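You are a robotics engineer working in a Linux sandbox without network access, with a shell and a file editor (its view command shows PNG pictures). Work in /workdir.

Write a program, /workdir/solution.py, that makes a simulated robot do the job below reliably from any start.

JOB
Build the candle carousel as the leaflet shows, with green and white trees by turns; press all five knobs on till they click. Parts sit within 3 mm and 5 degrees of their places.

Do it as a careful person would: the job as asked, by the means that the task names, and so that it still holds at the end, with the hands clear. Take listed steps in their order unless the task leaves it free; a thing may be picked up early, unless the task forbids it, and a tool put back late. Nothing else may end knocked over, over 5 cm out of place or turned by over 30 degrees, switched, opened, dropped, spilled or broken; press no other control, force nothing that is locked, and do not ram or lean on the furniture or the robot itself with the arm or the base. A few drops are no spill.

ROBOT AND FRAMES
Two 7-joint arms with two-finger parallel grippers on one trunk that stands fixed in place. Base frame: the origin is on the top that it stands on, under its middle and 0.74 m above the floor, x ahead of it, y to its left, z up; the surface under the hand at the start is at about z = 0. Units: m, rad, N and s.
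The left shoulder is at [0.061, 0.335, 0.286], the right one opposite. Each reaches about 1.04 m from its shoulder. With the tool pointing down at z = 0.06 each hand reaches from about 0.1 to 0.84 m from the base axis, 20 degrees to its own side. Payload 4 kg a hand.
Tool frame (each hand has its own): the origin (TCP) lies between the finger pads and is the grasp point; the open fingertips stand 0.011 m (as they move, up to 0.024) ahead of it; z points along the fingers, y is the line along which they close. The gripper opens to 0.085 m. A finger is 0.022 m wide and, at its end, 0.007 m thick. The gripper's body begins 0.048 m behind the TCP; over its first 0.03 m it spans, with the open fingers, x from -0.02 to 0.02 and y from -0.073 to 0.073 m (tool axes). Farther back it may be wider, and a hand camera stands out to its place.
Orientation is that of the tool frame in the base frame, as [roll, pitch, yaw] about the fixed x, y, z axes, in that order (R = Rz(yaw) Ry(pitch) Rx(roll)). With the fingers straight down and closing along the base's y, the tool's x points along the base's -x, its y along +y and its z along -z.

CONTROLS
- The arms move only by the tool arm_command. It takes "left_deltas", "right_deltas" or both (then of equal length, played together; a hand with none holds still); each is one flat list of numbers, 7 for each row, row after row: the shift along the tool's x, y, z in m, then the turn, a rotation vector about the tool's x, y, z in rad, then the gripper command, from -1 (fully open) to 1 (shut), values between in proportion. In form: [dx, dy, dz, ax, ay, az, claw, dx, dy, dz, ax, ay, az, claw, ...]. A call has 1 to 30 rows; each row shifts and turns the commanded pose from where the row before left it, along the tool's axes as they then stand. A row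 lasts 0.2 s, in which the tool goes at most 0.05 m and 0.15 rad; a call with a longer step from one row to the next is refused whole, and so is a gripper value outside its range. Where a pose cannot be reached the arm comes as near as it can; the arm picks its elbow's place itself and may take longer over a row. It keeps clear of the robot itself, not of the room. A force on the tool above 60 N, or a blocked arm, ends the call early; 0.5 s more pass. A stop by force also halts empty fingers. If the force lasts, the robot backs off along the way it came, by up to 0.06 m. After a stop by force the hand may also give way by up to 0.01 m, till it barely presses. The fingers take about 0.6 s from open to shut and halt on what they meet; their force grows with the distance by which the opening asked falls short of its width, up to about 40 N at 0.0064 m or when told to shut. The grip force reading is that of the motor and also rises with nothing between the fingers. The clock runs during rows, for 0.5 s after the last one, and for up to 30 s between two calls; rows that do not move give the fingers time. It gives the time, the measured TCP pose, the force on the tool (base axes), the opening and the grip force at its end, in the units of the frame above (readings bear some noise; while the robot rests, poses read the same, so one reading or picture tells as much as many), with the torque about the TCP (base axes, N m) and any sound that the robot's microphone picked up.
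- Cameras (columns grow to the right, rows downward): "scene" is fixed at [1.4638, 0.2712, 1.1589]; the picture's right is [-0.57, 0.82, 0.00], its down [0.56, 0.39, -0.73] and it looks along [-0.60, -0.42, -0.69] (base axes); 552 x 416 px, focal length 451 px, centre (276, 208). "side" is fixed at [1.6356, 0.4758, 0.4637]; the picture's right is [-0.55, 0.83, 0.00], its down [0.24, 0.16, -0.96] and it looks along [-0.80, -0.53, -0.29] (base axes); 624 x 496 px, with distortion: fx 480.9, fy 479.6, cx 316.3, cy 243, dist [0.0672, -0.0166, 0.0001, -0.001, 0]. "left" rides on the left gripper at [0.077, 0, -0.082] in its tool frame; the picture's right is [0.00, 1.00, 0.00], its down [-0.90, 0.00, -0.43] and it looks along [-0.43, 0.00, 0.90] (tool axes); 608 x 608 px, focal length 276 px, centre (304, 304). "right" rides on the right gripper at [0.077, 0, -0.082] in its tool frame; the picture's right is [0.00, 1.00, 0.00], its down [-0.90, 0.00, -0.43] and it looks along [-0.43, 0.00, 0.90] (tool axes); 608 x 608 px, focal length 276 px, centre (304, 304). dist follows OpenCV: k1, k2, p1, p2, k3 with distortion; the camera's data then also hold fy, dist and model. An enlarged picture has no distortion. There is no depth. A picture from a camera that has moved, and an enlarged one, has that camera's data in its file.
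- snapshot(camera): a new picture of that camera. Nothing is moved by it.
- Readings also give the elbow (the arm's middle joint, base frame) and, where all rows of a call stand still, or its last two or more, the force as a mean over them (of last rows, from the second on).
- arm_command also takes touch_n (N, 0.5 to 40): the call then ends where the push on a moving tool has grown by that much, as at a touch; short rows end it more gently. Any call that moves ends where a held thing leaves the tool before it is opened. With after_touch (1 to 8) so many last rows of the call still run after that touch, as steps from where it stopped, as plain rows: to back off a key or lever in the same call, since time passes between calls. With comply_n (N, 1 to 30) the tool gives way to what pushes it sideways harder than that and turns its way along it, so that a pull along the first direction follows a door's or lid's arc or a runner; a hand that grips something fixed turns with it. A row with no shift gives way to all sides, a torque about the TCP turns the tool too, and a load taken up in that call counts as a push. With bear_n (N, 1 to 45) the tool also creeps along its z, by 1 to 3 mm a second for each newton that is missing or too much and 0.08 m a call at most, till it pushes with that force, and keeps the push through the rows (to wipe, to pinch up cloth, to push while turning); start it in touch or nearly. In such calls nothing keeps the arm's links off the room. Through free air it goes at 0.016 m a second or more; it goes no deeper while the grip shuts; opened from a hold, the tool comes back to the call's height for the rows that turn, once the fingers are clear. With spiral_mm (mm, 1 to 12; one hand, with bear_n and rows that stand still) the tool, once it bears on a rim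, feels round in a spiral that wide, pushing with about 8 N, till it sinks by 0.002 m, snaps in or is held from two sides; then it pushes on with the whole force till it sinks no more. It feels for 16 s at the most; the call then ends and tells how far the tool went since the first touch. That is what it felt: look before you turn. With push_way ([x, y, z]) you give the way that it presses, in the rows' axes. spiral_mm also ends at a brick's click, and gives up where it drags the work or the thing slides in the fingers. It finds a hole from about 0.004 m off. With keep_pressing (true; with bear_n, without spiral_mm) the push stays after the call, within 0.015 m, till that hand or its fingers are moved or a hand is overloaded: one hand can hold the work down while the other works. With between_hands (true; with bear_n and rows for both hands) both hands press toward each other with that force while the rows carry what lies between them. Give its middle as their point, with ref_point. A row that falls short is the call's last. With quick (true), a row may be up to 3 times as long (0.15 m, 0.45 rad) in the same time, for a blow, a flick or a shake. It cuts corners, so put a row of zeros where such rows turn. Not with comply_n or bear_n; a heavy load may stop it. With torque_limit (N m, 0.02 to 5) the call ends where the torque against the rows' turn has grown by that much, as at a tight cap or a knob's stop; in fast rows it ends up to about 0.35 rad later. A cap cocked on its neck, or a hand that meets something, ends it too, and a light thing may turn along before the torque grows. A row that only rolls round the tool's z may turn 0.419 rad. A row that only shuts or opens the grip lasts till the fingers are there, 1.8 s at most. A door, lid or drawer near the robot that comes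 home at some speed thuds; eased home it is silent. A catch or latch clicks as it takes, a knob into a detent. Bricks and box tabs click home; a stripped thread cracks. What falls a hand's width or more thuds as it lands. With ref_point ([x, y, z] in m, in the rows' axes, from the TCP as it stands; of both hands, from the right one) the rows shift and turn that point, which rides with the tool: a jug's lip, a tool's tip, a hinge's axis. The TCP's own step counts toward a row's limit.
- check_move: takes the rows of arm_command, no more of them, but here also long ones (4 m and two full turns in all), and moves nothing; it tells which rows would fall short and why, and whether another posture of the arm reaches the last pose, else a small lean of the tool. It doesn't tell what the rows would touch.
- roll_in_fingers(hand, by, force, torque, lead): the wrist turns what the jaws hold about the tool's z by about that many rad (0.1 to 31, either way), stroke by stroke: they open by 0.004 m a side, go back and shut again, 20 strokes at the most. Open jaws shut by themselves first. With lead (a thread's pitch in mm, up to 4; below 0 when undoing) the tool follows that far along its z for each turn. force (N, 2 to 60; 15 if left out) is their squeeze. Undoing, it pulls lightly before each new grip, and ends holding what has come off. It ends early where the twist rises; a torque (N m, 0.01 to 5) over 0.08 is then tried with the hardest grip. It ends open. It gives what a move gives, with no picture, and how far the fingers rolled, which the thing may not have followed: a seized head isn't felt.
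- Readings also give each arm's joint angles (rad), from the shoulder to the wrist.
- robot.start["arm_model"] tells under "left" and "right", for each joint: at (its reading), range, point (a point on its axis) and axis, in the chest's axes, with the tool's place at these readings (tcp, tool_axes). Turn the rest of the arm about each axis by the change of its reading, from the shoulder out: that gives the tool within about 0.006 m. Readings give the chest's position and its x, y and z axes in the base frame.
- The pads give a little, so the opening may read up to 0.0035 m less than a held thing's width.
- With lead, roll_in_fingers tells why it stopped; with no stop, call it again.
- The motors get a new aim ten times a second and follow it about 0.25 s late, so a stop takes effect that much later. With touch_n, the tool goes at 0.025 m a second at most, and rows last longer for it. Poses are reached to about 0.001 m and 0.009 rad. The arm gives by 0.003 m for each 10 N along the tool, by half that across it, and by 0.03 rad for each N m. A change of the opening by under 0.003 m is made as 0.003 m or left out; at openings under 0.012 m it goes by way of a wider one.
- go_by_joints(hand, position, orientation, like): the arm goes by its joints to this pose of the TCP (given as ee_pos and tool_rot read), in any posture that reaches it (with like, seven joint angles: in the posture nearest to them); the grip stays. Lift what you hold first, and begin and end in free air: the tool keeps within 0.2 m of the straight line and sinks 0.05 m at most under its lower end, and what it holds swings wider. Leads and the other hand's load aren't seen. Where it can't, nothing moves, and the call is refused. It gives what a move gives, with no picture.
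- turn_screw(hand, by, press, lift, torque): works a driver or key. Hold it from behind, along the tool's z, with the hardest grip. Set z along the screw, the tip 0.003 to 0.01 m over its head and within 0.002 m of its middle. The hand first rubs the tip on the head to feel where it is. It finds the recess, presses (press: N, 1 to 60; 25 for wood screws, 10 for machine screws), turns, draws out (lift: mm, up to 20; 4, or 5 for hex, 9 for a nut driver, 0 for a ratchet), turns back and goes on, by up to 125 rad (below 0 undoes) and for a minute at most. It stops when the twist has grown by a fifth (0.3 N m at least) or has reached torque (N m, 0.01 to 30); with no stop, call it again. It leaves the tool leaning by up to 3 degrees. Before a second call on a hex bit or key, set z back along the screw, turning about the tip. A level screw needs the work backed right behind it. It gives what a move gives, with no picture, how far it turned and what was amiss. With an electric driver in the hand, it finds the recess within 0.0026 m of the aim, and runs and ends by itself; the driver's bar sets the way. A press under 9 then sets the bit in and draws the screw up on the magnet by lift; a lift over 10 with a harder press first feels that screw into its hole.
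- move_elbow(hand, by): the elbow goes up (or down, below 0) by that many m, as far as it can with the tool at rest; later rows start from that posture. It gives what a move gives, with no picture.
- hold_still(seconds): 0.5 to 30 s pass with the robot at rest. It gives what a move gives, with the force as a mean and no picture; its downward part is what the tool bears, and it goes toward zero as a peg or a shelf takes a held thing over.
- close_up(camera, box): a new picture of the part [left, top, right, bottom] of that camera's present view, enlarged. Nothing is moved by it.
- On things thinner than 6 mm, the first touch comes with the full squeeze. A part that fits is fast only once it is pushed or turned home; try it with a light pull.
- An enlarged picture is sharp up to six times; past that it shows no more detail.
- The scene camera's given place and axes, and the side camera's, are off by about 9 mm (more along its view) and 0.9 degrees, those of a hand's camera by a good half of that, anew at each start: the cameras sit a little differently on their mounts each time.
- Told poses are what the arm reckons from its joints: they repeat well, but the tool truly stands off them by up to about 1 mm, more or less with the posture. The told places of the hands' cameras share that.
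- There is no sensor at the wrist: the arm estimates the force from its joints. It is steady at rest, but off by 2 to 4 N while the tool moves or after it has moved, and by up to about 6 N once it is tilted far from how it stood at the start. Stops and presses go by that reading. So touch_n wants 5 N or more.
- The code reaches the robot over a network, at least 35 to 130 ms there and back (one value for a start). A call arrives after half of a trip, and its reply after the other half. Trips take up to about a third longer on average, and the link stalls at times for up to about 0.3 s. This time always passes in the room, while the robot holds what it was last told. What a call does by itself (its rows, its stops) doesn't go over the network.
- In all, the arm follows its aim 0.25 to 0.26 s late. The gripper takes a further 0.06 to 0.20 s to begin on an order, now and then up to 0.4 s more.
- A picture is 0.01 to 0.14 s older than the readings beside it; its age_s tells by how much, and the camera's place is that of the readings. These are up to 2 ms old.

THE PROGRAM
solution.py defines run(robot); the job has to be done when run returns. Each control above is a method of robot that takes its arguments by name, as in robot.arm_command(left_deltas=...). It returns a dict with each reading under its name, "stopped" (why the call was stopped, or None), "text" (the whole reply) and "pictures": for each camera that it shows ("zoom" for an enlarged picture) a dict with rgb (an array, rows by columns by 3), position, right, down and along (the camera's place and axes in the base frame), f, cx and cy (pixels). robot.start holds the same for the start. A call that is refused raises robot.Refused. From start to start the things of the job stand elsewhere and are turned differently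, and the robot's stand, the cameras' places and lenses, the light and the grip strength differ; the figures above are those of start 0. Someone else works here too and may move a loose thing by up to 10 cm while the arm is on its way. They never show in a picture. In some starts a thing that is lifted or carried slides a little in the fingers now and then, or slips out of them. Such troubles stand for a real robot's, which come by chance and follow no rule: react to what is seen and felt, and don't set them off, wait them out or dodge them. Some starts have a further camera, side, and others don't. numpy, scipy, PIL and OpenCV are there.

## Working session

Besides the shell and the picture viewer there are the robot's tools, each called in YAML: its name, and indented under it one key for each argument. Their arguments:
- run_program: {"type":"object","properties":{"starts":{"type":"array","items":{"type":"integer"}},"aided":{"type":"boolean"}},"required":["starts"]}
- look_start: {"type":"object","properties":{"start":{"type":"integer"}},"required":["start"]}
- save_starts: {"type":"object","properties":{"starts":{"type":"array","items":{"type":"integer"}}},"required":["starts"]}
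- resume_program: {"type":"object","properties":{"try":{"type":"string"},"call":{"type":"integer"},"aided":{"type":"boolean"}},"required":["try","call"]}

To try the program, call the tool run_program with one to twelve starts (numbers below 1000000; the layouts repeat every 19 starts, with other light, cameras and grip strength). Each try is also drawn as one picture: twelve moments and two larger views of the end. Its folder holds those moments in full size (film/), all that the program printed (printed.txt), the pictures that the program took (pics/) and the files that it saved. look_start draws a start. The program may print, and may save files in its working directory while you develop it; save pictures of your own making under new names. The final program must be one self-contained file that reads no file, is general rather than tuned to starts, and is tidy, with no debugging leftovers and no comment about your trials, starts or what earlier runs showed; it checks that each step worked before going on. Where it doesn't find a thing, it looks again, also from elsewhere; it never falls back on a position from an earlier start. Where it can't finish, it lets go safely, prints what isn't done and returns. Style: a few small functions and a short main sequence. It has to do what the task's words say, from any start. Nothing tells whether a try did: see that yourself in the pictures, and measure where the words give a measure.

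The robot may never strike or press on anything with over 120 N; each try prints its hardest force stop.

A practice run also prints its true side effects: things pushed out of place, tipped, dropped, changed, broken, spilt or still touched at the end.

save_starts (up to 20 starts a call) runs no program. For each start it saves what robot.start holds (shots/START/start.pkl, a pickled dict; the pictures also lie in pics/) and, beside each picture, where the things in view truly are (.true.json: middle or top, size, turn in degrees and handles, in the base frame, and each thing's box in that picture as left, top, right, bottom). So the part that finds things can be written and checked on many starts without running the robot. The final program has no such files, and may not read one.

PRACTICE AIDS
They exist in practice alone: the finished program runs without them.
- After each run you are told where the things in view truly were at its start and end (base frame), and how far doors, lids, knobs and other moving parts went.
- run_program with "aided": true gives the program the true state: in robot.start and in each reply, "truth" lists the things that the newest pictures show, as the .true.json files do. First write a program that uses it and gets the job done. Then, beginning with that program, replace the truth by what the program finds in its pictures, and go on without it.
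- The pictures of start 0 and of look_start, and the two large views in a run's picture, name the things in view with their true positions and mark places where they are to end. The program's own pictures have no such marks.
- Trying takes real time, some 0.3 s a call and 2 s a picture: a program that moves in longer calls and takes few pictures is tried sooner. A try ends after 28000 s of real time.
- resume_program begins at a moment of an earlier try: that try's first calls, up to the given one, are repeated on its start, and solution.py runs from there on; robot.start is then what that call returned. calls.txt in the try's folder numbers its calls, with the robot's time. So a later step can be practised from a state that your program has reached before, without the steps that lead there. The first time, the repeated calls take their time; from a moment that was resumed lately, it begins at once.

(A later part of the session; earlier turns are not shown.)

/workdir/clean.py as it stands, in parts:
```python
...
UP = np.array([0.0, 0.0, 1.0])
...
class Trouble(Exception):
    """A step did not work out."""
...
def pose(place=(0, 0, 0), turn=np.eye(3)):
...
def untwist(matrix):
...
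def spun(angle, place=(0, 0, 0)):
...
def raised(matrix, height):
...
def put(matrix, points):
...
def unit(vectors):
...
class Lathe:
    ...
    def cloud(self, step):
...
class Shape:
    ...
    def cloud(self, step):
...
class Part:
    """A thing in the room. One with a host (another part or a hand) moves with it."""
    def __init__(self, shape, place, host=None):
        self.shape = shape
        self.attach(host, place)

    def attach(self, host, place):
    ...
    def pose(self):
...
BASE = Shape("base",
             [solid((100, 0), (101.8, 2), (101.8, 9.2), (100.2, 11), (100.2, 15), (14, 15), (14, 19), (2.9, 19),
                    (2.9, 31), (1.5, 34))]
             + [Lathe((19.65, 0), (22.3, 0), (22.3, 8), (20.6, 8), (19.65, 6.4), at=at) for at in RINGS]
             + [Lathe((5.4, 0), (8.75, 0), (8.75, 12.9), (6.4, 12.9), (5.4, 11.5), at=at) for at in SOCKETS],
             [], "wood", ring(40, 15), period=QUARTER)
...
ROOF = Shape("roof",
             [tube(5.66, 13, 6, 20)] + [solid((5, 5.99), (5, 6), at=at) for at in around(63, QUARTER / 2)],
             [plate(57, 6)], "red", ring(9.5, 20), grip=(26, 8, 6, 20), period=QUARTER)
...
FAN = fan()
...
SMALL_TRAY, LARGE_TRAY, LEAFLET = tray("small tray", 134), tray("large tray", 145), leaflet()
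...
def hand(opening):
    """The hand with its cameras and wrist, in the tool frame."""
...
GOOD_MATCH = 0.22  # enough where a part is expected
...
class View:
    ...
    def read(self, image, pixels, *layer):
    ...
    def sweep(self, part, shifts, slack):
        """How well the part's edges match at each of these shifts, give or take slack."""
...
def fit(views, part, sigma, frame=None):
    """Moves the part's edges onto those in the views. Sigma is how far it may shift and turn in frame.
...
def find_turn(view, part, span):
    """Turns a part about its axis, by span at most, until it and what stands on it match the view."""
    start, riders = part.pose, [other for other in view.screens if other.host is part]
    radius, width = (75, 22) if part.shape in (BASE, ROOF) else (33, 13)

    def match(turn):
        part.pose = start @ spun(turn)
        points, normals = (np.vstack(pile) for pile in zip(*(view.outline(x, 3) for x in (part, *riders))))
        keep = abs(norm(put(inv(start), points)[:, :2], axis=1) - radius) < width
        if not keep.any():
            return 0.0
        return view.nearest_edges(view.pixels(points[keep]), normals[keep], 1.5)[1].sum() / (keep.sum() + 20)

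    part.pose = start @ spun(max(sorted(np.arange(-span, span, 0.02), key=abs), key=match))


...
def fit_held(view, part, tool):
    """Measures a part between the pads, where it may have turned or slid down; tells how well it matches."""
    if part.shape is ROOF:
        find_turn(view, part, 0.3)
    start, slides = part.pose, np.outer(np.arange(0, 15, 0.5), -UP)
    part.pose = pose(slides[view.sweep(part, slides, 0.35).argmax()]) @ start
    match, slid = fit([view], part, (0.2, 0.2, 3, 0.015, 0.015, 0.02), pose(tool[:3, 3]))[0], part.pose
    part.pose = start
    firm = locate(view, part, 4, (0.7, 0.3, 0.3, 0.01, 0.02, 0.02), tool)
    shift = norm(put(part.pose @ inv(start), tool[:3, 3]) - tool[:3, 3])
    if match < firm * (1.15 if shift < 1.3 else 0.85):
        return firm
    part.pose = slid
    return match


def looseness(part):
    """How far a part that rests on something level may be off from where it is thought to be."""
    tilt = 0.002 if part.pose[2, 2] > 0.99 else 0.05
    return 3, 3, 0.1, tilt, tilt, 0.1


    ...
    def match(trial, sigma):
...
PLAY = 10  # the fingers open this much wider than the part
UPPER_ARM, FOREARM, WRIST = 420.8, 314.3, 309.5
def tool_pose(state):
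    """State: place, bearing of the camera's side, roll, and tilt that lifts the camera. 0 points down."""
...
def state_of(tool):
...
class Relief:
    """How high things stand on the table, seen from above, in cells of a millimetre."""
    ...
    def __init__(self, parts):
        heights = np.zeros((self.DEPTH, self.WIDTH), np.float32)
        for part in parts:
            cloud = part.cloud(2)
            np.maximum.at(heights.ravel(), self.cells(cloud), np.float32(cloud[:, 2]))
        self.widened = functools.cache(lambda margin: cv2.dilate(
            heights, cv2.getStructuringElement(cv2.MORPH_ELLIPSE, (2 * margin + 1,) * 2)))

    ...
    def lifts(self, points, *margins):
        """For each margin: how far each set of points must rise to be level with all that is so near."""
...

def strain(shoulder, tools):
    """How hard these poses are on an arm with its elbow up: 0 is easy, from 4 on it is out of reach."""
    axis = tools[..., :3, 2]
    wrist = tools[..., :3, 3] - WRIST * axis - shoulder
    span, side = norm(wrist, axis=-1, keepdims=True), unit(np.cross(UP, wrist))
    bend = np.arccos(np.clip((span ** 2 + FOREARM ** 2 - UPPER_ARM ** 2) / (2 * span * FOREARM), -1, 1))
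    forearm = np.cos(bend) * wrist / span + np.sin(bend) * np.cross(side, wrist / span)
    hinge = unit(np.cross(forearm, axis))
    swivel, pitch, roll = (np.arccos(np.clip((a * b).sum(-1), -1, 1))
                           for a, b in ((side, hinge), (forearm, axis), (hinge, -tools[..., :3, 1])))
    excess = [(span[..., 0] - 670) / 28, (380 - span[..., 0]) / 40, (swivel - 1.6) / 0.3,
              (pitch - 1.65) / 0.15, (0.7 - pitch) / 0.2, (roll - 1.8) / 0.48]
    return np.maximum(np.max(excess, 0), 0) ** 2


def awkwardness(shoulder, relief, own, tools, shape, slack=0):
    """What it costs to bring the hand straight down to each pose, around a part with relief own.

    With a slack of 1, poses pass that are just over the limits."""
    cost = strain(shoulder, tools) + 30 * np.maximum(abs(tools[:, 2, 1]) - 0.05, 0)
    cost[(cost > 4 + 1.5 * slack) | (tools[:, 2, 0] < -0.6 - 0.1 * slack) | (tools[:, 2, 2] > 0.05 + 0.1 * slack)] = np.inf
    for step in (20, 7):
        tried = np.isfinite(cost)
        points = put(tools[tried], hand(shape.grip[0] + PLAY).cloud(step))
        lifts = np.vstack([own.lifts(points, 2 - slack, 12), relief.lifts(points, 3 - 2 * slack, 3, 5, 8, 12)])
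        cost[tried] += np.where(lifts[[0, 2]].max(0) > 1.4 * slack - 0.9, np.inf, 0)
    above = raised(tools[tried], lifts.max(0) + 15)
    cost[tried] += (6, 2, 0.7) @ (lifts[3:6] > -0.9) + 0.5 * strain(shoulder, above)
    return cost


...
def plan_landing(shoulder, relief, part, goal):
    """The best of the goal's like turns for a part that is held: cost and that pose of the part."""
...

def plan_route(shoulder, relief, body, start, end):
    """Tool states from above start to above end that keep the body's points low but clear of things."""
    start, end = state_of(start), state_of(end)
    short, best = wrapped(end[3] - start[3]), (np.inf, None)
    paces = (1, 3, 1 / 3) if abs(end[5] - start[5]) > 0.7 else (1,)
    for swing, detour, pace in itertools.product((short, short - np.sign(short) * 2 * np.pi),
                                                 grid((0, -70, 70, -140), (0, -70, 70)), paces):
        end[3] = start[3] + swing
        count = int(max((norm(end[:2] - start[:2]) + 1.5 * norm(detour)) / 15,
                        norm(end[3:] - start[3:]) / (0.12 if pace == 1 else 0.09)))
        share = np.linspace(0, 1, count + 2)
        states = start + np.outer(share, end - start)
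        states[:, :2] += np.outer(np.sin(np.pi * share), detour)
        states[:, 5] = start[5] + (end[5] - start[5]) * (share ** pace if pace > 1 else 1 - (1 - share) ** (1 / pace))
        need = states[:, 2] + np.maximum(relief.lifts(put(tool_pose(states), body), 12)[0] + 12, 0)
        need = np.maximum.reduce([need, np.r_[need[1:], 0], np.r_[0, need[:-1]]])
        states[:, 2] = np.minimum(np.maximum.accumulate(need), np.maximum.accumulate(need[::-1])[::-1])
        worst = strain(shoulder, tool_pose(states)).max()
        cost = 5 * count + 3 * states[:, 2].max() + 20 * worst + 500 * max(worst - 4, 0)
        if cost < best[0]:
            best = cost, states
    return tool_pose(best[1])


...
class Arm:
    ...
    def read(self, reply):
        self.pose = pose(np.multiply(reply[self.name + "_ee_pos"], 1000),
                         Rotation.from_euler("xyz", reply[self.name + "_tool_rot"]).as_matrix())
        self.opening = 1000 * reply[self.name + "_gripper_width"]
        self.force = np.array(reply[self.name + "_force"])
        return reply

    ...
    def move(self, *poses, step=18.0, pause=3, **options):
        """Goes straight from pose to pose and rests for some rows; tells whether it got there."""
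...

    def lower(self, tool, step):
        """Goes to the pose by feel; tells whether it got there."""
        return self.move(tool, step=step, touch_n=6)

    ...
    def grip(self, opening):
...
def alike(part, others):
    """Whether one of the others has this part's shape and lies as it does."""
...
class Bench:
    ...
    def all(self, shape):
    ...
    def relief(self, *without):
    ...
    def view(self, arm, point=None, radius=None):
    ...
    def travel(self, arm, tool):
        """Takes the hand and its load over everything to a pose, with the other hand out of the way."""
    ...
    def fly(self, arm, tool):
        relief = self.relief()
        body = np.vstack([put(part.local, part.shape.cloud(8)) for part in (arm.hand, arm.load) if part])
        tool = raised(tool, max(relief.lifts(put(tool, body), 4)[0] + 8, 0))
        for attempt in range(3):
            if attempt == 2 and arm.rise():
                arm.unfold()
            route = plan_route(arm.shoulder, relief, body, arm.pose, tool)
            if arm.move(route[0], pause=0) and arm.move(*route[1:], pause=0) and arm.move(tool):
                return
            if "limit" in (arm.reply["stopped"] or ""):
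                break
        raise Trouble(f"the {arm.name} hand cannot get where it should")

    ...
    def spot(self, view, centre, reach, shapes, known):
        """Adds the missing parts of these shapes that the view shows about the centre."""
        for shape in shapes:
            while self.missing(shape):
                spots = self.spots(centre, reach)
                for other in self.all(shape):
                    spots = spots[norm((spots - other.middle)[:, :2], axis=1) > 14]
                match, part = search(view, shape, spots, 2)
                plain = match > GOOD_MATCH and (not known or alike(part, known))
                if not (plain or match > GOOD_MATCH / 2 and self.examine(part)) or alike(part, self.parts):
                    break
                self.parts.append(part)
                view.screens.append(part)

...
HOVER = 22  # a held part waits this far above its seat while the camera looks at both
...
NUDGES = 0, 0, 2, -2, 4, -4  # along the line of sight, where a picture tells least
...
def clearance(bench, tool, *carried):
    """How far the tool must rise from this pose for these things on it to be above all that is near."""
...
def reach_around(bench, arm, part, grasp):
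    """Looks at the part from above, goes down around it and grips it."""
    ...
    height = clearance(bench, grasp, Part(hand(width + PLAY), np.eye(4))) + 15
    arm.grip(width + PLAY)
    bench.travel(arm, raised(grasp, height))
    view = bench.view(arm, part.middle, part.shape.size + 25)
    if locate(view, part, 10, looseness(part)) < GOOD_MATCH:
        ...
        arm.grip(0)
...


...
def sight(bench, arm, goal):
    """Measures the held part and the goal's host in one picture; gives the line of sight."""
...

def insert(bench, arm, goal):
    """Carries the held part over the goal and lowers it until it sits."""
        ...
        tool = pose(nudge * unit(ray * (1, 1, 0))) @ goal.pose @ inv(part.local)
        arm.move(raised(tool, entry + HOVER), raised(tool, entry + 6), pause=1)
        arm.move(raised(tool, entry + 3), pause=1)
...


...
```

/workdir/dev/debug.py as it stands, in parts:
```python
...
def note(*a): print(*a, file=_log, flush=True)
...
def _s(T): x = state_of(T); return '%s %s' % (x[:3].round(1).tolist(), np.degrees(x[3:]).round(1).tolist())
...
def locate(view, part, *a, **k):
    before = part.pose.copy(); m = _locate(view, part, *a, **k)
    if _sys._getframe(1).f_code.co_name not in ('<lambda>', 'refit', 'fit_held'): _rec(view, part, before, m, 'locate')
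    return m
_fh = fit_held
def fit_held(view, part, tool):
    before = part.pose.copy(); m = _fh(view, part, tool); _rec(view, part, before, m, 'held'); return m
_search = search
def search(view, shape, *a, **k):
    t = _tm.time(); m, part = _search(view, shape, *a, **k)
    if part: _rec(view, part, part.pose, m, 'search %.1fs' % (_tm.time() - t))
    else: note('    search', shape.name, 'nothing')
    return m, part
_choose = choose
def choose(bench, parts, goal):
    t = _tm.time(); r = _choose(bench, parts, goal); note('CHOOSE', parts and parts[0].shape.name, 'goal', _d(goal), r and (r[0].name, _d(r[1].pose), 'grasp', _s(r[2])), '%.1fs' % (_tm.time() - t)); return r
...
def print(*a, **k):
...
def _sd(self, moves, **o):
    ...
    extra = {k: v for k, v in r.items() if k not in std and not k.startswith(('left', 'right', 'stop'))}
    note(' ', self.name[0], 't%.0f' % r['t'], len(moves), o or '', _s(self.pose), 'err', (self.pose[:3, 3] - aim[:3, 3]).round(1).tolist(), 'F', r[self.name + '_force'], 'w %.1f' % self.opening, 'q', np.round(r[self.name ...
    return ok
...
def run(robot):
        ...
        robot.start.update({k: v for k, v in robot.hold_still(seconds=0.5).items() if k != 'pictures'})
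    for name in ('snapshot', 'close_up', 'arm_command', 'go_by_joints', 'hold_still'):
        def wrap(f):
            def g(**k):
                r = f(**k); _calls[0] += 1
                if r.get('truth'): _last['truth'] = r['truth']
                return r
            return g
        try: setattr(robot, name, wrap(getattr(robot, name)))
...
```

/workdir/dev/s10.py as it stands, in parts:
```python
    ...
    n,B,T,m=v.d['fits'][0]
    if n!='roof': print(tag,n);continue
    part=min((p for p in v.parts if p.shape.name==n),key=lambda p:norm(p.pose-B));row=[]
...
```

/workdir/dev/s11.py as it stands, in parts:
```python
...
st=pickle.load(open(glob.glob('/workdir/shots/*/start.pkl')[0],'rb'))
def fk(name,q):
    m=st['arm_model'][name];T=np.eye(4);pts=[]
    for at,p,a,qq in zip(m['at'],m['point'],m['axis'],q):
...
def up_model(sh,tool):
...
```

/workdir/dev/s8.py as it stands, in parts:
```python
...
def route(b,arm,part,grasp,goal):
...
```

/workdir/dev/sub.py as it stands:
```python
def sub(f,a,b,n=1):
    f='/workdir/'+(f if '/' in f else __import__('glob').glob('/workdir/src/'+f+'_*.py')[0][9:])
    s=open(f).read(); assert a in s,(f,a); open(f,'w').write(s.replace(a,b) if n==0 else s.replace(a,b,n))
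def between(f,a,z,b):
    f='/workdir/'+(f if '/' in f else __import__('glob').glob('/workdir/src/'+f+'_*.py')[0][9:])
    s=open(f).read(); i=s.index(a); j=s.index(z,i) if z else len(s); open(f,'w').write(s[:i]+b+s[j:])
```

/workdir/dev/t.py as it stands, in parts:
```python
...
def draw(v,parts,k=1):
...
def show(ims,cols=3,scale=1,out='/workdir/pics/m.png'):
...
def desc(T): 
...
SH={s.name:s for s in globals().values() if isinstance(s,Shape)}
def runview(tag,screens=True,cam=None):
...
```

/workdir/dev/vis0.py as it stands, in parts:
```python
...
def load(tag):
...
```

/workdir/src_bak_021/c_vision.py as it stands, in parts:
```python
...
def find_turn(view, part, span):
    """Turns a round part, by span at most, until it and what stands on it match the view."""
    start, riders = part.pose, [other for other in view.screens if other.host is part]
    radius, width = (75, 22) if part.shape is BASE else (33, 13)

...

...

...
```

```bash
cd /workdir/dev; python3 - <<'EOF'
from t import *
ims=[]
for t in ('022.22/v015','022.22/v016','022.22/v064'):
    v=runview(t,False);ps=[Part(SH[n],T) for n,B,T,m in v.d['fits'] if n=='leaflet'];ims.append(draw(v,ps))
f=sorted(glob.glob('/workdir/runs/022_start22/film/*.png'))
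for x in (f[0],f[-1]): ims.append(cv2.resize(cv2.imread(x)[:,120:520,::-1],(608,608)))
v=runview('022.22/v095');ims.append(v.raw)
print([ (n,desc(T)) for n,T,h in v.d['parts'] if n=='leaflet'])
show(ims,3,.7)
EOF
grep "CHOOSE top" ../runs/022_start22/log.txt
```

```text
[('leaflet', '[378.39  14.19  -0.  ] tilt 0.0 dir -3 yaw -8.8')]
CHOOSE top knob goal [563.2, 72.7, 166.0] tilt 0.1 dir -174 yaw -98.1 ('left', '[605.9, 438.9, 17.9] tilt 110.4 dir 79 yaw -102.5', 'grasp', '[610.0, 458.3, 34.0] [78.4, 0.3, -20.4]') 0.6s
```

View /workdir/pics/m.png

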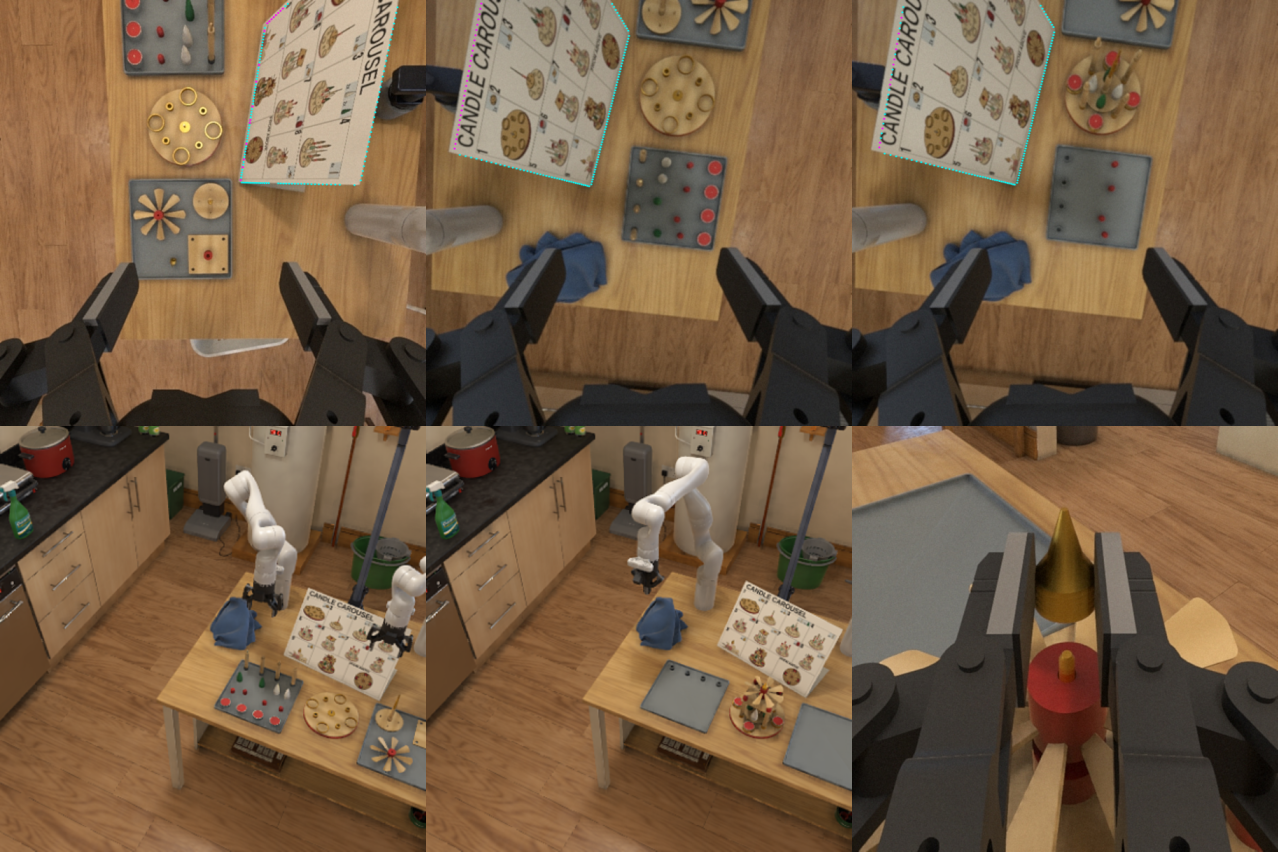

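```bash
cd /workdir/dev; python3 - <<'EOF'
from t import *
from s11 import *
v=runview('022.22/v095');tool=v.d['tool'];print(state_of(tool),tool)
parts=[Part(SH[n],T) for n,T,h in v.d['parts'] if not h]
r=Relief(parts);P=put(tool,hand(28).cloud(7));print(r.lifts(P,1,3,12))
L=[p for p in parts if p.shape is LEAFLET][0];print(L.pose, put(L.pose,np.array(LEAFLET.faces[0])))
print(fk('left',[1.2,1.1,.1,1.7,1.5,1.5,-2.8]))
print(st['arm_model']['left'])
EOF
sed -n '/CHOOSE top knob/,/v095 left/p' ../runs/022_start22/log.txt | cut -c1-260
```

```text
[549.5   55.7  210.3    0.91  -0.     1.57] [[ -0.     0.79   0.61 549.5 ]
 [ -0.    -0.61   0.79  55.7 ]
 [  1.     0.     0.   210.3 ]
 [  0.     0.     0.     1.  ]]
[-34.01 -33.95 -24.41]
[[  0.99   0.15   0.   378.39]
 [ -0.15   0.99  -0.    14.19]
 [ -0.    -0.     1.    -0.  ]
 [  0.     0.     0.     1.  ]] [[ 346.19 -193.33    4.  ]
 [ 410.58  221.7     4.  ]
 [ 264.35  244.39  261.01]
 [ 199.96 -170.64  261.01]]
[[  60.    330.1   157.6 ]
 [  65.02  332.1   285.9 ]
 [ 138.85  159.64  381.31]
 [ 201.08  -17.75  476.2 ]
 [ 239.59  -77.41  280.1 ]
 [ 261.99 -106.34  180.8 ]
 [ 412.06  -31.95  180.46]]
{'at': [-0.01047, 0.26721, -0.56357, 1.47899, 0.14329, 1.43588, 2.58082], 'range': [[-3.05433, 3.05433], [-2.19911, 2.19911], [-3.05433, 3.05433], [0.03491, 2.53073], [-3.05433, 3.05433], [-2.04204, 2.04204], [-3.05433, 3.05433]], 'point': [[0.06, 0.33, -0.1283], [0.0599, 0.3354, 0.0], [0.1154, 0.3423, 0.2029], [0.1678, 0.3375, 0.4068], [0.34, 0.223, 0.3797], [0.429, 0.1675, 0.3656], [0.429, 0.1673, 0.1981]], 'axis': [[0.0, 0.0, -1.0], [-0.0105, 0.9999, 0.0], [0.2641, 0.0028, 0.9645], [0.5063, 0.8507, -0.1411], [0.8417, -0.5232, -0.1339], [0.5279, 0.8493, 0.0004], [0.0007, 0.0, -1.0]], 'slides': [False, False, False, False, False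, False, False], 'tcp': [0.4291, 0.1673, 0.0561], 'tool_axes': [[-1.0, -0.0045, -0.0007], [-0.0045, 1.0, 0.0], [0.0007, 0.0, -1.0]]}
CHOOSE top knob goal [563.2, 72.7, 166.0] tilt 0.1 dir -174 yaw -98.1 ('left', '[605.9, 438.9, 17.9] tilt 110.4 dir 79 yaw -102.5', 'grasp', '[610.0, 458.3, 34.0] [78.4, 0.3, -20.4]') 0.6s
  l t1166 1  [562.0, 73.8, 229.0] [-27.6, -0.4, -0.2] err [-0.1, 0.0, 0.0] F [-3.2, 0.9, -0.5] w 28.1 q [0.1, 0.8, -0.9, 1.1, 0.6, 1.4, -0.4]   by reach_around
  l t1167 1  [562.0, 73.8, 229.0] [-27.6, -0.4, -0.2] err [0.0, -0.0, 0.0] F [-3.2, 0.9, -0.6] w 28.1 q [0.1, 0.8, -0.9, 1.1, 0.6, 1.4, -0.4]   by fly
  l t1173 27  [611.4, 458.7, 64.9] [78.3, 0.2, -20.4] err [1.4, 0.4, 0.8] F [-1.4, -0.3, -0.6] w 28.1 q [-0.6, 1.1, -0.5, 1.1, 0.1, 1.2, -1.1]   by fly
  l t1175 4  [609.9, 458.0, 49.4] [78.3, 0.2, -20.3] err [-0.1, -0.3, 0.4] F [-0.3, -0.5, -1.2] w 28.1 q [-0.6, 1.1, -0.5, 1.1, 0.1, 1.2, -1.1]   by fly
v094 left by reach_around zoom 3.4 real 2054 MB 379
    locate v094 top knob m 0.59 tint 1.00 [606.1, 439.4, 17.2] tilt 107.6 dir 81 yaw -101.2 moved [0.2, 0.5, -0.7] 
  l t1176 3  [609.2, 458.3, 41.3] [80.5, 0.5, -17.8] err [-0.2, 0.1, 0.1] F [0.5, 0.6, 0.7] w 28.1 q [-0.6, 1.1, -0.5, 1.2, 0.2, 1.1, -1.2]   by reach_around
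  l t1178 5 {'touch_n': 6} [609.1, 458.4, 34.2] [80.5, 0.5, -17.8] err [-0.3, 0.2, -0.0] F [-0.5, 2.6, -0.9] w 28.1 q [-0.6, 1.1, -0.5, 1.2, 0.2, 1.1, -1.2]   by lower
  l t1179 1  [609.4, 458.1, 34.3] [80.5, 0.7, -17.5] err [0.3, -0.3, 0.1] F [-0.8, 1.3, -0.8] w 17.5 q [-0.6, 1.1, -0.5, 1.2, 0.2, 1.1, -1.2]   by reach_around
  l t1180 1  [608.9, 457.5, 46.5] [80.6, 0.7, -17.5] err [-0.5, -0.6, -0.3] F [0.9, 0.7, -1.3] w 17.5 q [-0.6, 1.0, -0.5, 1.2, 0.2, 1.1, -1.2]   by fly
  l t1187 30  [554.7, 91.6, 204.1] [54.6, 0.1, 64.0] err [-0.3, 0.3, 0.8] F [-0.7, 0.2, 1.1] w 17.5 q [0.9, 0.9, -0.0, 1.4, 1.0, 1.5, -2.3]   by fly
  l t1188 5  [549.1, 55.8, 210.0] [52.1, -0.1, 90.1] err [-0.3, 0.2, -0.6] F [0.2, -0.8, 0.2] w 17.5 q [1.1, 1.2, 0.1, 1.2, 1.2, 1.8, -2.4]   by fly
  l t1190 4  [549.5, 55.7, 210.3] [52.1, -0.1, 90.2] err [-0.1, 0.4, 0.4] F [0.7, 0.3, 0.5] w 17.5 q [1.1, 1.2, 0.1, 1.2, 1.2, 1.8, -2.4]   by fly
v095 left by sight zoom 2.3 real 2088 MB 379
```

```bash
cd /workdir/dev; cat > s12.py <<'EOF'
from s11 import *
for f in sorted(glob.glob('/workdir/runs/02[012]_*/log.txt')):
    rows=[]
    for l in open(f):
        m=re.match(r'\s+([lr]) t(\d+) \d+ .*?(\[[^]]*\]) (\[[^]]*\]) err .* q (\[[^]]*\])',l)
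        if not m: continue
        name='left' if m[1]=='l' else 'right';tool=tool_pose([*eval(m[3]),*np.radians(eval(m[4]))]);P=fk(name,eval(m[5]))
        w,e,side=up_model(P[1],tool);ax=unit(w-P[1]);a=unit(np.cross(ax,e-P[1]));b=unit(np.cross(ax,P[3]-P[1]));sw=np.degrees(np.arctan2(np.cross(a,b)@ax,a@b))
        rows.append((round(P[3][2]),m[1],m[2],P[3].round().tolist(),'sw',round(sw),'span',round(norm(w-P[1])),m[3],m[4],m[5]))
    print(f.split('/')[-2][:11],*min(rows))
EOF
python3 s12.py | sed 's/\.0\b//g; s/, / /g'
```

```text
020_start1 156 l 1171 [383 567 156] sw -113 span 593 [562.6 101.3 210.5] [-104.8 -0.1 90.2] [-0.6 1.9 -1.8 1.3 0.4 1.2 1.4]
020_start2 394 r 848 [399 -106 394] sw 112 span 735 [647.6 92 176.5] [34.9 -0.2 3] [0.6 1.3 0.7 0 -0.7 1.8 -0]
020_start4 279 l 1044 [444 503 279] sw -76 span 631 [628 25.1 207.8] [-100.5 0 90] [-0.4 1.6 -1.2 1.1 -0.3 1.1 1.9]
020_start7 432 l 1280 [392 117 432] sw 75 span 558 [486.6 219 160.8] [-139.6 1.4 30.9] [0.6 1.2 1.5 1.5 -1.1 2.1 -3.1]
021_start10 319 r 1033 [470 -420 319] sw 37 span 641 [546.6 -47.9 55.1] [117 -0.9 75.1] [-0.2 1.5 -0.6 1 -0.6 1.4 2.3]
021_start12 279 r 1146 [444 -502 279] sw 70 span 622 [576.6 -34.9 123.4] [107.9 -0.1 80.3] [-0.4 1.6 -1.1 1.1 -0.2 1.2 1.9]
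021_start16 362 l 1048 [406 102 362] sw -60 span 714 [650.8 -180.9 48] [165.4 0.2 -14.9] [0.6 1.4 -0.8 0.5 1 1.3 2.4]
021_start5 79 r 1586 [375 -518 79] sw 127 span 633 [664.4 -85.3 118.2] [90.1 -0.1 89.9] [-0.5 2.1 -1.9 1.1 0.6 1.1 1.5]
022_start19 196 l 1355 [434 502 196] sw -103 span 631 [626.3 -14.5 209.9] [-100.4 0.2 90] [-0.4 1.8 -1.7 1.1 0.3 1.1 1.5]
022_start22 397 r 1083 [374 -73 397] sw -120 span 735 [618.4 105.8 180.8] [38.6 -0.2 0.4] [0.7 1.3 0.3 0 -0.3 1.8 0]
022_start25 196 l 1717 [367 604 196] sw -97 span 499 [617.7 46.7 194.2] [-76.7 0.2 89.8] [-0.7 1.8 -1.5 1.7 0.1 0.4 1.7]
022_start26 156 l 1157 [405 533 156] sw -111 span 623 [547.1 86.7 180.5] [-113.4 0.2 89.9] [-0.5 1.9 -1.7 1.1 0.3 1.4 1.6]
022_start27 156 l 1318 [384 566 156] sw -107 span 517 [589.5 27.1 192.4] [-85.7 0.9 89.4] [-0.6 1.9 -1.6 1.6 0.4 0.6 1.5]
022_start28 238 l 1062 [422 539 238] sw -86 span 589 [594.5 33.5 191.2] [-98.2 -0.4 90.4] [-0.5 1.7 -1.3 1.3 -0.2 1 1.9]
022_start30 196 l 1464 [415 538 196] sw -103 span 622 [611.8 45.5 210.4] [-101.7 0 90] [-0.5 1.8 -1.7 1.1 0.3 1.2 1.6]
022_start32 475 r 437 [430 -261 475] sw -18 span 650 [602.1 -292.5 49.6] [-0.3 -0.2 -19.9] [0.2 1.1 0.3 1 -0.3 1.5 0.1]
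022_start33 435 r 458 [365 -81 435] sw -32 span 656 [585 -111.6 35.7] [59.7 -0.2 -20.1] [0.7 1.2 0.6 1 -0.3 1.4 0.8]
022_start34 196 l 1050 [449 464 196] sw -106 span 669 [616 -3.7 210] [-109.8 -0.2 90.1] [-0.3 1.8 -1.7 0.9 0.2 1.3 1.6]
022_start36 393 l 1201 [97 -75 393] sw 53 span 599 [552.5 36.6 240.9] [49.1 -2.4 86.9] [1.5 1.3 1 1.3 0.5 1.3 -2]
022_start37 321 l 1055 [469 422 321] sw -68 span 679 [571.7 28.6 187.8] [-123.2 0.3 75.6] [-0.2 1.5 -1.1 0.8 -0.2 1.6 1.8]
```

```bash
cd /workdir; PYTHONPATH=dev python3 - <<'EOF'
from sub import *
# (1)
sub('a','''        self.shape = shape
        self.attach(host, place)
''','''        self.shape, self.touched = shape, False
        self.attach(host, place)
''')
sub('f','''                plain = match > GOOD_MATCH and (not known or alike(part, known))
''','''                plain = match > GOOD_MATCH and (alike(part, [other for other in known if not other.touched])
                                                if known else part.pose[2, 2] > 0.99)
''')
sub('g','''    arm.grip(width + PLAY)
    bench.travel(arm, raised(grasp, height))
''','''    part.touched = True
    arm.grip(width + PLAY)
    bench.travel(arm, raised(grasp, height))
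''')
# (2)
sub('c','''    """Turns a part about its axis, by span at most, until it and what stands on it match the view."""''','''    """Turns a round part, by span at most, until it and what stands on it match the view."""''')
sub('c','''    radius, width = (75, 22) if part.shape in (BASE, ROOF) else (33, 13)''','''    radius, width = (75, 22) if part.shape is BASE else (33, 13)''')
between('c','def fit_held(','    match, slid =','''def fit_held(view, part, tool):
    """Measures a part between the pads, where it may have turned or slid down; tells how well it matches."""
    held, slides, guesses = part.pose, np.outer(np.arange(0, 20, 0.5), -UP), []
    for turn in np.arange(-13, 14) * 0.03 if part.shape in (ROOF, FAN) else [0]:
        part.pose = held @ spun(turn)
        scores = view.sweep(part, slides, 0.35)
        guesses.append((scores.max(), part.pose, slides[scores.argmax()]))
    _, start, slide = max(guesses, key=lambda guess: guess[0])
    part.pose = pose(slide) @ start
''')
# (4)
sub('d','''            heights, cv2.getStructuringElement(cv2.MORPH_ELLIPSE, (2 * margin + 1,) * 2)))''','''            heights, cv2.getStructuringElement(cv2.MORPH_ELLIPSE if margin < 30 else cv2.MORPH_RECT, (2 * margin + 1,) * 2)))''')
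between('d','def strain(','def awkwardness(','''def joints(shoulder, tools, swivel=0):
    """Where the elbow and the wrist are for these poses. With no swivel the elbow is up."""
    wrist = tools[..., :3, 3] - WRIST * tools[..., :3, 2]
    span, along = norm(wrist - shoulder, axis=-1, keepdims=True), unit(wrist - shoulder)
    side = unit(np.cross(UP, along))
    bend = np.arccos(np.clip((span ** 2 + FOREARM ** 2 - UPPER_ARM ** 2) / (2 * span * FOREARM), -1, 1))
    out = np.cos(swivel) * np.cross(along, side) + np.sin(swivel) * side
    return wrist + FOREARM * (np.sin(bend) * out - np.cos(bend) * along), wrist


def strain(shoulder, tools):
    """How hard these poses are on an arm with its elbow up: 0 is easy, from 4 on it is out of reach."""
    (elbow, wrist), axis = joints(shoulder, tools), tools[..., :3, 2]
    span, side, forearm = norm(wrist - shoulder, axis=-1), unit(np.cross(UP, wrist - shoulder)), unit(wrist - elbow)
    hinge = unit(np.cross(forearm, axis))
    swivel, pitch, roll = (np.arccos(np.clip((a * b).sum(-1), -1, 1))
                           for a, b in ((side, hinge), (forearm, axis), (hinge, -tools[..., :3, 1])))
    excess = [(span - 670) / 28, (380 - span) / 40, (swivel - 1.6) / 0.3,
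              (pitch - 1.65) / 0.15, (0.7 - pitch) / 0.2, (roll - 1.8) / 0.48]
    return np.maximum(np.max(excess, 0), 0) ** 2


def brushes(shoulder, relief, tools):
    """For each pose: whether the arm's links may touch something, with the elbow up or swung to a side."""
    shares, points = np.linspace(0, 0.85, 7)[:, None], []
    for elbow, wrist in (joints(shoulder, tools, swivel) for swivel in (-1, 0, 1)):
        points += [elbow[:, None] + shares * (end - elbow)[:, None] for end in (wrist, shoulder)]
    return relief.lifts(np.hstack(points), 45)[0] > -60


''')
sub('d','''    for step in (20, 7):
''','''    cost[brushes(shoulder, relief, tools)] = np.inf
    for step in (20, 7):
''')
sub('d','''        cost = 5 * count + 3 * states[:, 2].max() + 20 * worst + 500 * max(worst - 4, 0)
''','''        cost = (5 * count + 3 * states[:, 2].max() + 20 * worst + 500 * max(worst - 4, 0)
                + 300 * brushes(shoulder, relief, tool_pose(states)).sum())
''')
# (6)
sub('d','''def plan_route(shoulder, relief, body, start, end):
    """Tool states from above start to above end that keep the body's points low but clear of things."""''','''def plan_route(shoulder, relief, body, gap, start, end):
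    """Tool poses from above start to above end that keep the body's points low, but gap above all things."""''')
sub('d','body), 12)[0] + 12, 0)','body), 12)[0] + gap, 0)')
sub('f','''            route = plan_route(arm.shoulder, relief, body, arm.pose, tool)
            if arm.move(route[0], pause=0) and arm.move(*route[1:], pause=0) and arm.move(tool):
''','''            if arm.follow(plan_route(arm.shoulder, relief, body, gap, arm.pose, tool)) and arm.move(tool):
''')
sub('f','''        for attempt in range(3):
            if attempt == 2''','''        gap = max(12, arm.load.shape.grip[3] - arm.load.shape.grip[1] + 6) if arm.load else 12  # a load may slide
        for attempt in range(3):
            if attempt == 2''')
# (5)
sub('e','''    def lower(self''','''    def follow(self, route):
        """Goes along a route. A level hand draws the elbow down, so that is lifted again on the way."""
        count = len(route) if (route[:, 2, 2] < -0.7).all() else 6
        for piece in np.split(route, range(1, len(route), count)):
            if not self.move(*piece, pause=0):
                return False
            if self.elbow[2] < self.shoulder[2] + 40:
                self.read(self.robot.move_elbow(hand=self.name, by=0.15))
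        return True

    def lower(self''')
sub('e','''        self.force = np.array(reply[self.name + "_force"])
''','''        self.elbow = np.multiply(reply[self.name + "_elbow"], 1000)
''')
# (3)
between('g','def insert(','        arm.move(raised(tool, entry + HOVER), raised','''def hover(bench, arm, goal):
    """Carries the held part over the goal and sights both; gives the height of entry and the line of sight."""
    part = arm.load
    for _ in range(4):
        cost, goal.pose = plan_landing(arm.shoulder, bench.relief(), part, goal.pose)
        if cost == np.inf:
            raise Trouble(f"the {part.shape.name} is held the wrong way")
        tool = goal.pose @ inv(part.local)
        entry = max(clearance(bench, tool, part), 8)
        bench.travel(arm, raised(tool, entry + HOVER))
        ray = sight(bench, arm, goal)
        if norm(untwist(inv(tool) @ goal.pose @ inv(part.local))[3:]) < 0.08:
            return entry, ray
    raise Trouble(f"the {part.shape.name} or its place keeps turning")


def insert(bench, arm, goal):
    """Lowers the held part into the goal until it sits."""
    part = arm.load
    for nudge in NUDGES:
        entry, ray = hover(bench, arm, goal)
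        tool = pose(nudge * unit(ray * (1, 1, 0))) @ goal.pose @ inv(part.local)
''')
EOF
grep -n "force" src/*.py | grep -v '"""' ; sed -i "s/'snapshot', 'close_up', 'arm_command', 'go_by_joints', 'hold_still'/'snapshot', 'close_up', 'arm_command', 'go_by_joints', 'hold_still', 'move_elbow'/" dev/debug.py
python3 - <<'EOF'
s=open('/workdir/dev/debug.py').read()
s=s.replace("""'q', np.round(r[self.name + '_joint angles'], 1).tolist(),""","""'q', np.round(r[self.name + '_joint angles'], 1).tolist(), 'ez %.0f' % self.elbow[2],""")
s=s.replace("""                r = f(**k); _calls[0] += 1
""","""                r = f(**k); _calls[0] += 1
                if 'by' in k: note('  ELBOW', r[k['hand'] + '_elbow'], _s(pose(np.multiply(r[k['hand'] + '_ee_pos'], 1000), Rotation.from_euler('xyz', r[k['hand'] + '_tool_rot']).as_matrix())), r.get('stopped'), r['text'][:100].replace('\\n', ' '))
""")
open('/workdir/dev/debug.py','w').write(s)
EOF
cd dev; sed -i "s/tags=\[/tags=['022.27\/v093','022.27\/v094','022.27\/v101',/; s/if n!='roof'/if n not in('roof','fan')/" s10.py; python3 s10.py; cat s8.py s3.py
```

```text
src/e_arm.py:71:    def bear(self, tool, force):
src/e_arm.py:73:        self.move(raised(tool, -force - 5), step=3.5, pause=0, touch_n=force)
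src/g_work.py:143:        for force in PUSHES:
src/g_work.py:145:                arm.bear(tool, force)
src/g_work.py:162:    for force in PUSHES:
src/g_work.py:167:        arm.bear(tool, force)
022.27/v093 0.1 0.1 6.8° m0.38 | 0.1 0.1 6.8° m0.38 | 0.1 0.1 6.8° m0.38 | 0.1 0.1 6.8° m0.38 | 0.7 -1.0 6.9° m0.31 | 0.1 0.1 6.8° m0.38 0.1s
022.27/v094 2.9 0.0 6.3° m0.43 | 2.9 0.0 6.3° m0.43 | 2.9 0.0 6.4° m0.43 | 2.9 0.0 6.4° m0.43 | 2.9 -0.0 6.4° m0.42 | 2.9 0.0 6.4° m0.43 0.1s
022.27/v101 0.1 -7.1 -21.5° m0.11 | 0.2 -6.3 23.3° m0.11 | 0.0 0.0 0.0° m0.36 | 0.1 0.2 0.0° m0.37 | 2.3 -3.1 0.0° m0.31 | 0.0 0.1 0.0° m0.36 0.2s
021.12/v120 0.0 -0.2 -6.9° m0.51 | 0.0 -0.2 -6.9° m0.51 | 0.1 -0.2 -6.8° m0.51 | 0.2 -0.3 -6.8° m0.48 | 0.0 -0.2 -6.9° m0.51 | 0.2 -0.3 -6.8° m0.48 0.2s
021.12/v127 0.0 0.0 0.0° m0.51 | 0.0 0.0 0.0° m0.51 | 0.0 0.0 -0.0° m0.53 | 0.1 -0.1 -0.0° m0.53 | 0.0 -0.0 0.0° m0.52 | 0.1 -0.1 -0.0° m0.53 0.2s
021.16/v094 0.0 -0.0 -0.0° m0.50 | 0.0 -0.0 -0.0° m0.50 | 0.0 -0.0 0.0° m0.50 | 0.0 -0.0 0.0° m0.50 | 0.1 -0.0 0.0° m0.49 | 0.0 -0.0 0.0° m0.50 0.2s
021.5/v177 0.0 0.0 -0.0° m0.51 | 0.0 0.0 -0.0° m0.51 | 0.0 0.0 0.0° m0.51 | 0.0 -0.1 0.0° m0.52 | 0.0 -0.0 -0.0° m0.51 | 0.0 -0.1 0.0° m0.52 0.2s
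020.1/v070 0.1 -0.0 0.0° m0.48 | 0.1 -0.0 0.0° m0.48 | 0.0 0.0 -0.0° m0.48 | 0.0 -0.0 -0.0° m0.48 | 0.0 -0.0 0.0° m0.48 | 0.0 -0.0 -0.0° m0.48 0.2s
020.2/v062 0.0 0.0 0.0° m0.56 | 0.0 0.0 0.0° m0.56 | 0.0 0.0 0.0° m0.56 | 0.0 0.1 -0.0° m0.54 | 0.2 0.0 0.0° m0.53 | 0.0 0.1 -0.0° m0.54 0.2s
020.4/v062 0.0 -0.0 -0.0° m0.53 | 0.0 -0.0 -0.0° m0.53 | 0.0 -0.0 0.0° m0.53 | 0.1 0.0 0.0° m0.52 | 0.0 0.0 0.0° m0.53 | 0.1 0.0 0.0° m0.52 0.2s
from s3 import *
import sol
def route(b,arm,part,grasp,goal):
    local=inv(grasp)@part.pose;R=b.relief(part);held=Part(part.shape,part.pose);held.local=local
    c,g=plan_landing(arm.shoulder,R,held,goal);end=raised(g@inv(local),30)
    body=np.vstack([hand(18).cloud(8),put(local,part.shape.cloud(8))]);t0=time.time()
    r=plan_route(arm.shoulder,R,body,grasp,end);s=strain(arm.shoulder,r);return '%s%d:%.1f/%.1f'%(arm.name[0],np.degrees(state_of(end)[3]),s.max(),s[-1])
for run in sys.argv[1:]:
    calls=sorted(int(f.split('_')[-1][:-4]) for f in glob.glob('/workdir/runs/%s/state_*'%run))
    b=mkbench(run,calls[18]);part=b.loose(TOP_KNOB)[0];goal=b.one(FAN).pose@pose(24.6*UP);home=part.middle*(1,1,0)+6*UP;out=[]
    for d in range(0,360,30):
        part.pose=pose(home)@spun(np.radians(d))@resting_poses(TOP_KNOB,111,5)[0];t0=time.time()
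        pl=choose(b,[part],goal);r=''
        if not pl:
            for place in free_places(b,part):
                pl=choose(b,[part],place) and choose(b,[Part(TOP_KNOB,place)],goal)
                if pl: r='S%d,'%round(np.degrees(np.arccos(place[2,2])));break
        out.append(r+(route(b,*pl,goal) if pl else 'X')+'(%.0fs)'%(time.time()-t0))
    print(run,goal[:2,3],home[:2],*out,flush=True)
# feasibility of lying parts
from t import *
import sol,types
def mkbench(run,call):
    st=eval(open('/workdir/runs/%s/state_%d.txt'%(run,call)).read())
    b=Bench.__new__(Bench);b.parts=[Part(SH[n],np.array(T)) for n,T,h in st['parts']]
    for p,(n,T,h) in zip(b.parts,st['parts']): p.host=None if h is None else b.parts[h]
    b.arms=[types.SimpleNamespace(shoulder=np.array(s),name=n) for s,n in zip(st['shoulders'],('left','right'))];b.left,b.right=b.arms
    return b
if __name__=='__main__':
  rng=np.random.default_rng(1)
  calls=sorted(int(f.split('_')[-1][:-4]) for f in glob.glob('/workdir/runs/019_start8/state_*'))
  for idx,shape in ((19,TOP_KNOB),(14,KNOB),(1,GREEN_TREE),(5,PILLAR),(9,CANDLE)):
    if len(sys.argv)>1 and shape.name not in sys.argv[1:]: continue
    done=mkbench('019_start8',calls[idx]);b=mkbench('019_start8',calls[idx-1])
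    new=[p for p in done.parts if p.host and p.shape in KIT and not any(q.host and q.shape is p.shape and norm(q.middle-p.middle)<30 for q in b.parts)][0]
    shape=new.shape;goal=new.pose;part=b.loose(shape)[0];home=part.middle;res=[]
    for k in range(12):
        b.parts.remove(part);R=b.relief()
        while True:
            rest=spun(k*np.pi/6)@resting_poses(shape,(shape.lies or (90,))[-1],5)[0]
            c=home+(goal[:3,3]-home)*rng.uniform(0,.6)+rng.normal(0,40,3);c[2]=0;P=pose(c)@rest
            l=R.lifts(put(P,shape.cloud(4)),0,4)
            if l[1]<6.5 and l[1]-l[0]<.5: break
        part.pose=raised(P,l[0]);b.parts.append(part);t0=time.time()
        r=''
        for _ in range(4):
            if part.pose[2,2]>.7 or shape is PILLAR:
                pl=choose(b,[part],goal)
                if pl: r+='D%d'%np.degrees(state_of(pl[2])[5]);break
            for place in free_places(b,part):
                pl=choose(b,[part],place)
                if pl: break
            if not pl: r+='X';break
            tl=np.degrees(np.arccos(place[2,2]));r+='S%d/%d,'%(round(tl),np.degrees(state_of(pl[2])[5]))
            part.pose=place if tl>45 else pose([*place[:2,3],6])
        res.append('%s(%.0fs)'%(r,time.time()-t0))
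    print(shape.name,*res,flush=True)
```

```bash
cd /workdir; PYTHONPATH=dev python3 - <<'EOF'
from sub import *
between('c','def fit_held(','def looseness(','''def fit_slid(view, part, tool):
    """Measures a part between the pads, where it may have slid down; tells how well it matches."""
    start, slides = part.pose, np.outer(np.arange(0, 20, 0.5), -UP)
    part.pose = pose(slides[view.sweep(part, slides, 0.35).argmax()]) @ start
    match, slid = fit([view], part, (0.2, 0.2, 3, 0.015, 0.015, 0.02), pose(tool[:3, 3]))[0], part.pose
    part.pose = start
    firm = locate(view, part, 4, (0.7, 0.3, 0.3, 0.01, 0.02, 0.02), tool)
    shift = norm(put(part.pose @ inv(start), tool[:3, 3]) - tool[:3, 3])
    if match < firm * (1.15 if shift < 1.3 else 0.85):
        return firm
    part.pose = slid
    return match


def fit_held(view, part, tool):
    """Measures a held part; one with corners or blades may also have turned. Tells how well it matches."""
    held, results = part.pose, []
    for turn in np.arange(-7, 8) * 0.05 if part.shape in (ROOF, FAN) else [0]:
        part.pose = held @ spun(turn)
        results.append((fit_slid(view, part, tool), part.pose))
    match, part.pose = max(results, key=lambda pair: pair[0])
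    return match


''')
EOF
sed -i "s/'refit', 'fit_held')/'refit', 'fit_slid')/" dev/debug.py; cd dev; python3 s10.py; sed -i 's/plan_route(arm.shoulder,R,body,grasp,end)/plan_route(arm.shoulder,R,body,14,grasp,end)/' s8.py; (python3 s8.py 022_start22 022_start25 & python3 s8.py 022_start36 022_start33; wait)
```

```text
022.27/v093 0.1 0.1 6.8° m0.38 | 0.1 0.1 6.8° m0.38 | 0.1 0.1 6.8° m0.38 | 0.1 0.1 6.8° m0.38 | 0.4 -0.8 7.0° m0.32 | 0.1 0.1 6.8° m0.38 1.1s
022.27/v094 2.9 0.0 6.4° m0.43 | 2.9 0.0 6.3° m0.43 | 2.9 0.0 6.4° m0.43 | 2.9 0.0 6.3° m0.43 | 2.9 -0.0 6.4° m0.42 | 2.9 0.0 6.3° m0.43 0.7s
022.27/v101 0.0 -0.0 0.0° m0.36 | 0.0 0.0 0.0° m0.36 | 0.0 -0.0 0.0° m0.36 | 0.1 0.2 0.0° m0.37 | 1.1 -1.6 0.1° m0.32 | 0.0 0.1 0.0° m0.36 1.1s
021.12/v120 0.0 -0.2 -6.8° m0.51 | 0.0 -0.2 -6.9° m0.51 | 0.0 -0.2 -6.8° m0.51 | 0.2 -0.3 -6.8° m0.49 | 0.0 -0.2 -6.9° m0.51 | 0.2 -0.3 -6.8° m0.49 0.9s
021.12/v127 0.0 -0.0 -0.0° m0.53 | 0.0 -0.0 0.0° m0.52 | 0.0 -0.0 -0.0° m0.53 | 0.0 -0.1 -0.0° m0.53 | 0.0 -0.0 -0.0° m0.53 | 0.0 -0.1 -0.0° m0.53 0.9s
021.16/v094 0.0 -0.0 -0.0° m0.50 | 0.0 -0.0 0.0° m0.49 | 0.0 -0.0 -0.0° m0.50 | 0.0 -0.0 0.0° m0.50 | 0.0 -0.0 0.0° m0.50 | 0.0 -0.0 0.0° m0.50 1.0s
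021.5/v177 0.0 0.0 -0.0° m0.51 | 0.0 -0.0 0.0° m0.51 | 0.0 0.0 -0.0° m0.51 | 0.0 -0.1 0.0° m0.52 | 0.0 -0.0 -0.0° m0.51 | 0.0 -0.1 0.0° m0.52 1.0s
020.1/v070 0.0 0.0 0.0° m0.48 | 0.0 0.0 0.0° m0.48 | 0.0 0.0 0.0° m0.48 | 0.0 -0.0 -0.0° m0.48 | 0.0 0.0 -0.0° m0.48 | 0.0 -0.0 -0.0° m0.48 1.0s
020.2/v062 0.0 0.0 0.0° m0.56 | 0.0 0.0 0.0° m0.56 | 0.0 0.0 0.0° m0.56 | 0.0 0.1 -0.0° m0.54 | 0.0 0.0 0.0° m0.56 | 0.0 0.1 -0.0° m0.54 0.9s
020.4/v062 0.0 -0.0 -0.0° m0.53 | 0.0 0.0 0.0° m0.53 | 0.0 -0.0 -0.0° m0.53 | 0.1 0.0 0.0° m0.52 | 0.0 0.0 0.0° m0.53 | 0.1 0.0 0.0° m0.52 1.0s
022_start22 [563.22  72.71] [608.83 453.22] S20,l-98:0.0/0.0(7s) S20,l-98:0.0/0.0(7s) X(19s) S20,l-98:0.0/0.0(7s) S111,r111:1.4/1.1(20s) S20,l-98:0.0/0.0(8s) X(20s) X(20s) S20,l-98:0.0/0.0(8s) S20,l-98:0.0/0.0(8s) X(21s) S20,l-98:0.0/0.0(8s)
022_start36 [564.91  61.79] [643.14 420.37] S20,l5:0.0/0.0(7s) X(19s) S20,l5:0.0/0.0(7s) X(20s) X(19s) X(20s) X(18s) X(21s) S20,l5:0.0/0.0(9s) X(22s) X(21s) S20,l5:0.0/0.0(8s)
022_start25 [623.37  25.57] [726.72 355.77] S111,l-81:3.3/3.3(13s) S111,l-81:3.3/3.3(14s) S111,l-81:3.3/3.3(14s) l-81:3.3/3.3(1s) l-81:3.3/3.3(1s) l-81:3.6/3.3(1s) S111,l-81:3.3/3.3(12s) l-81:3.3/3.3(1s) l-81:3.3/3.3(1s) l-81:3.3/3.3(1s) S111,l-81:3.3/3.3(14s) S111,l-81:3.3/3.3(12s)
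022_start33 [548.08  58.85] [661.47 412.47] X(19s) S20,l-81:0.0/0.0(7s) S20,l-81:0.0/0.0(7s) S20,l-81:0.0/0.0(7s) S20,l-81:0.0/0.0(7s) S20,l-81:0.0/0.0(7s) S111,r113:1.6/1.2(15s) S20,l-81:0.0/0.0(7s) S111,r113:1.6/1.2(16s) S20,l-81:0.0/0.0(7s) S20,l-81:0.0/0.0(7s) X(18s)
```

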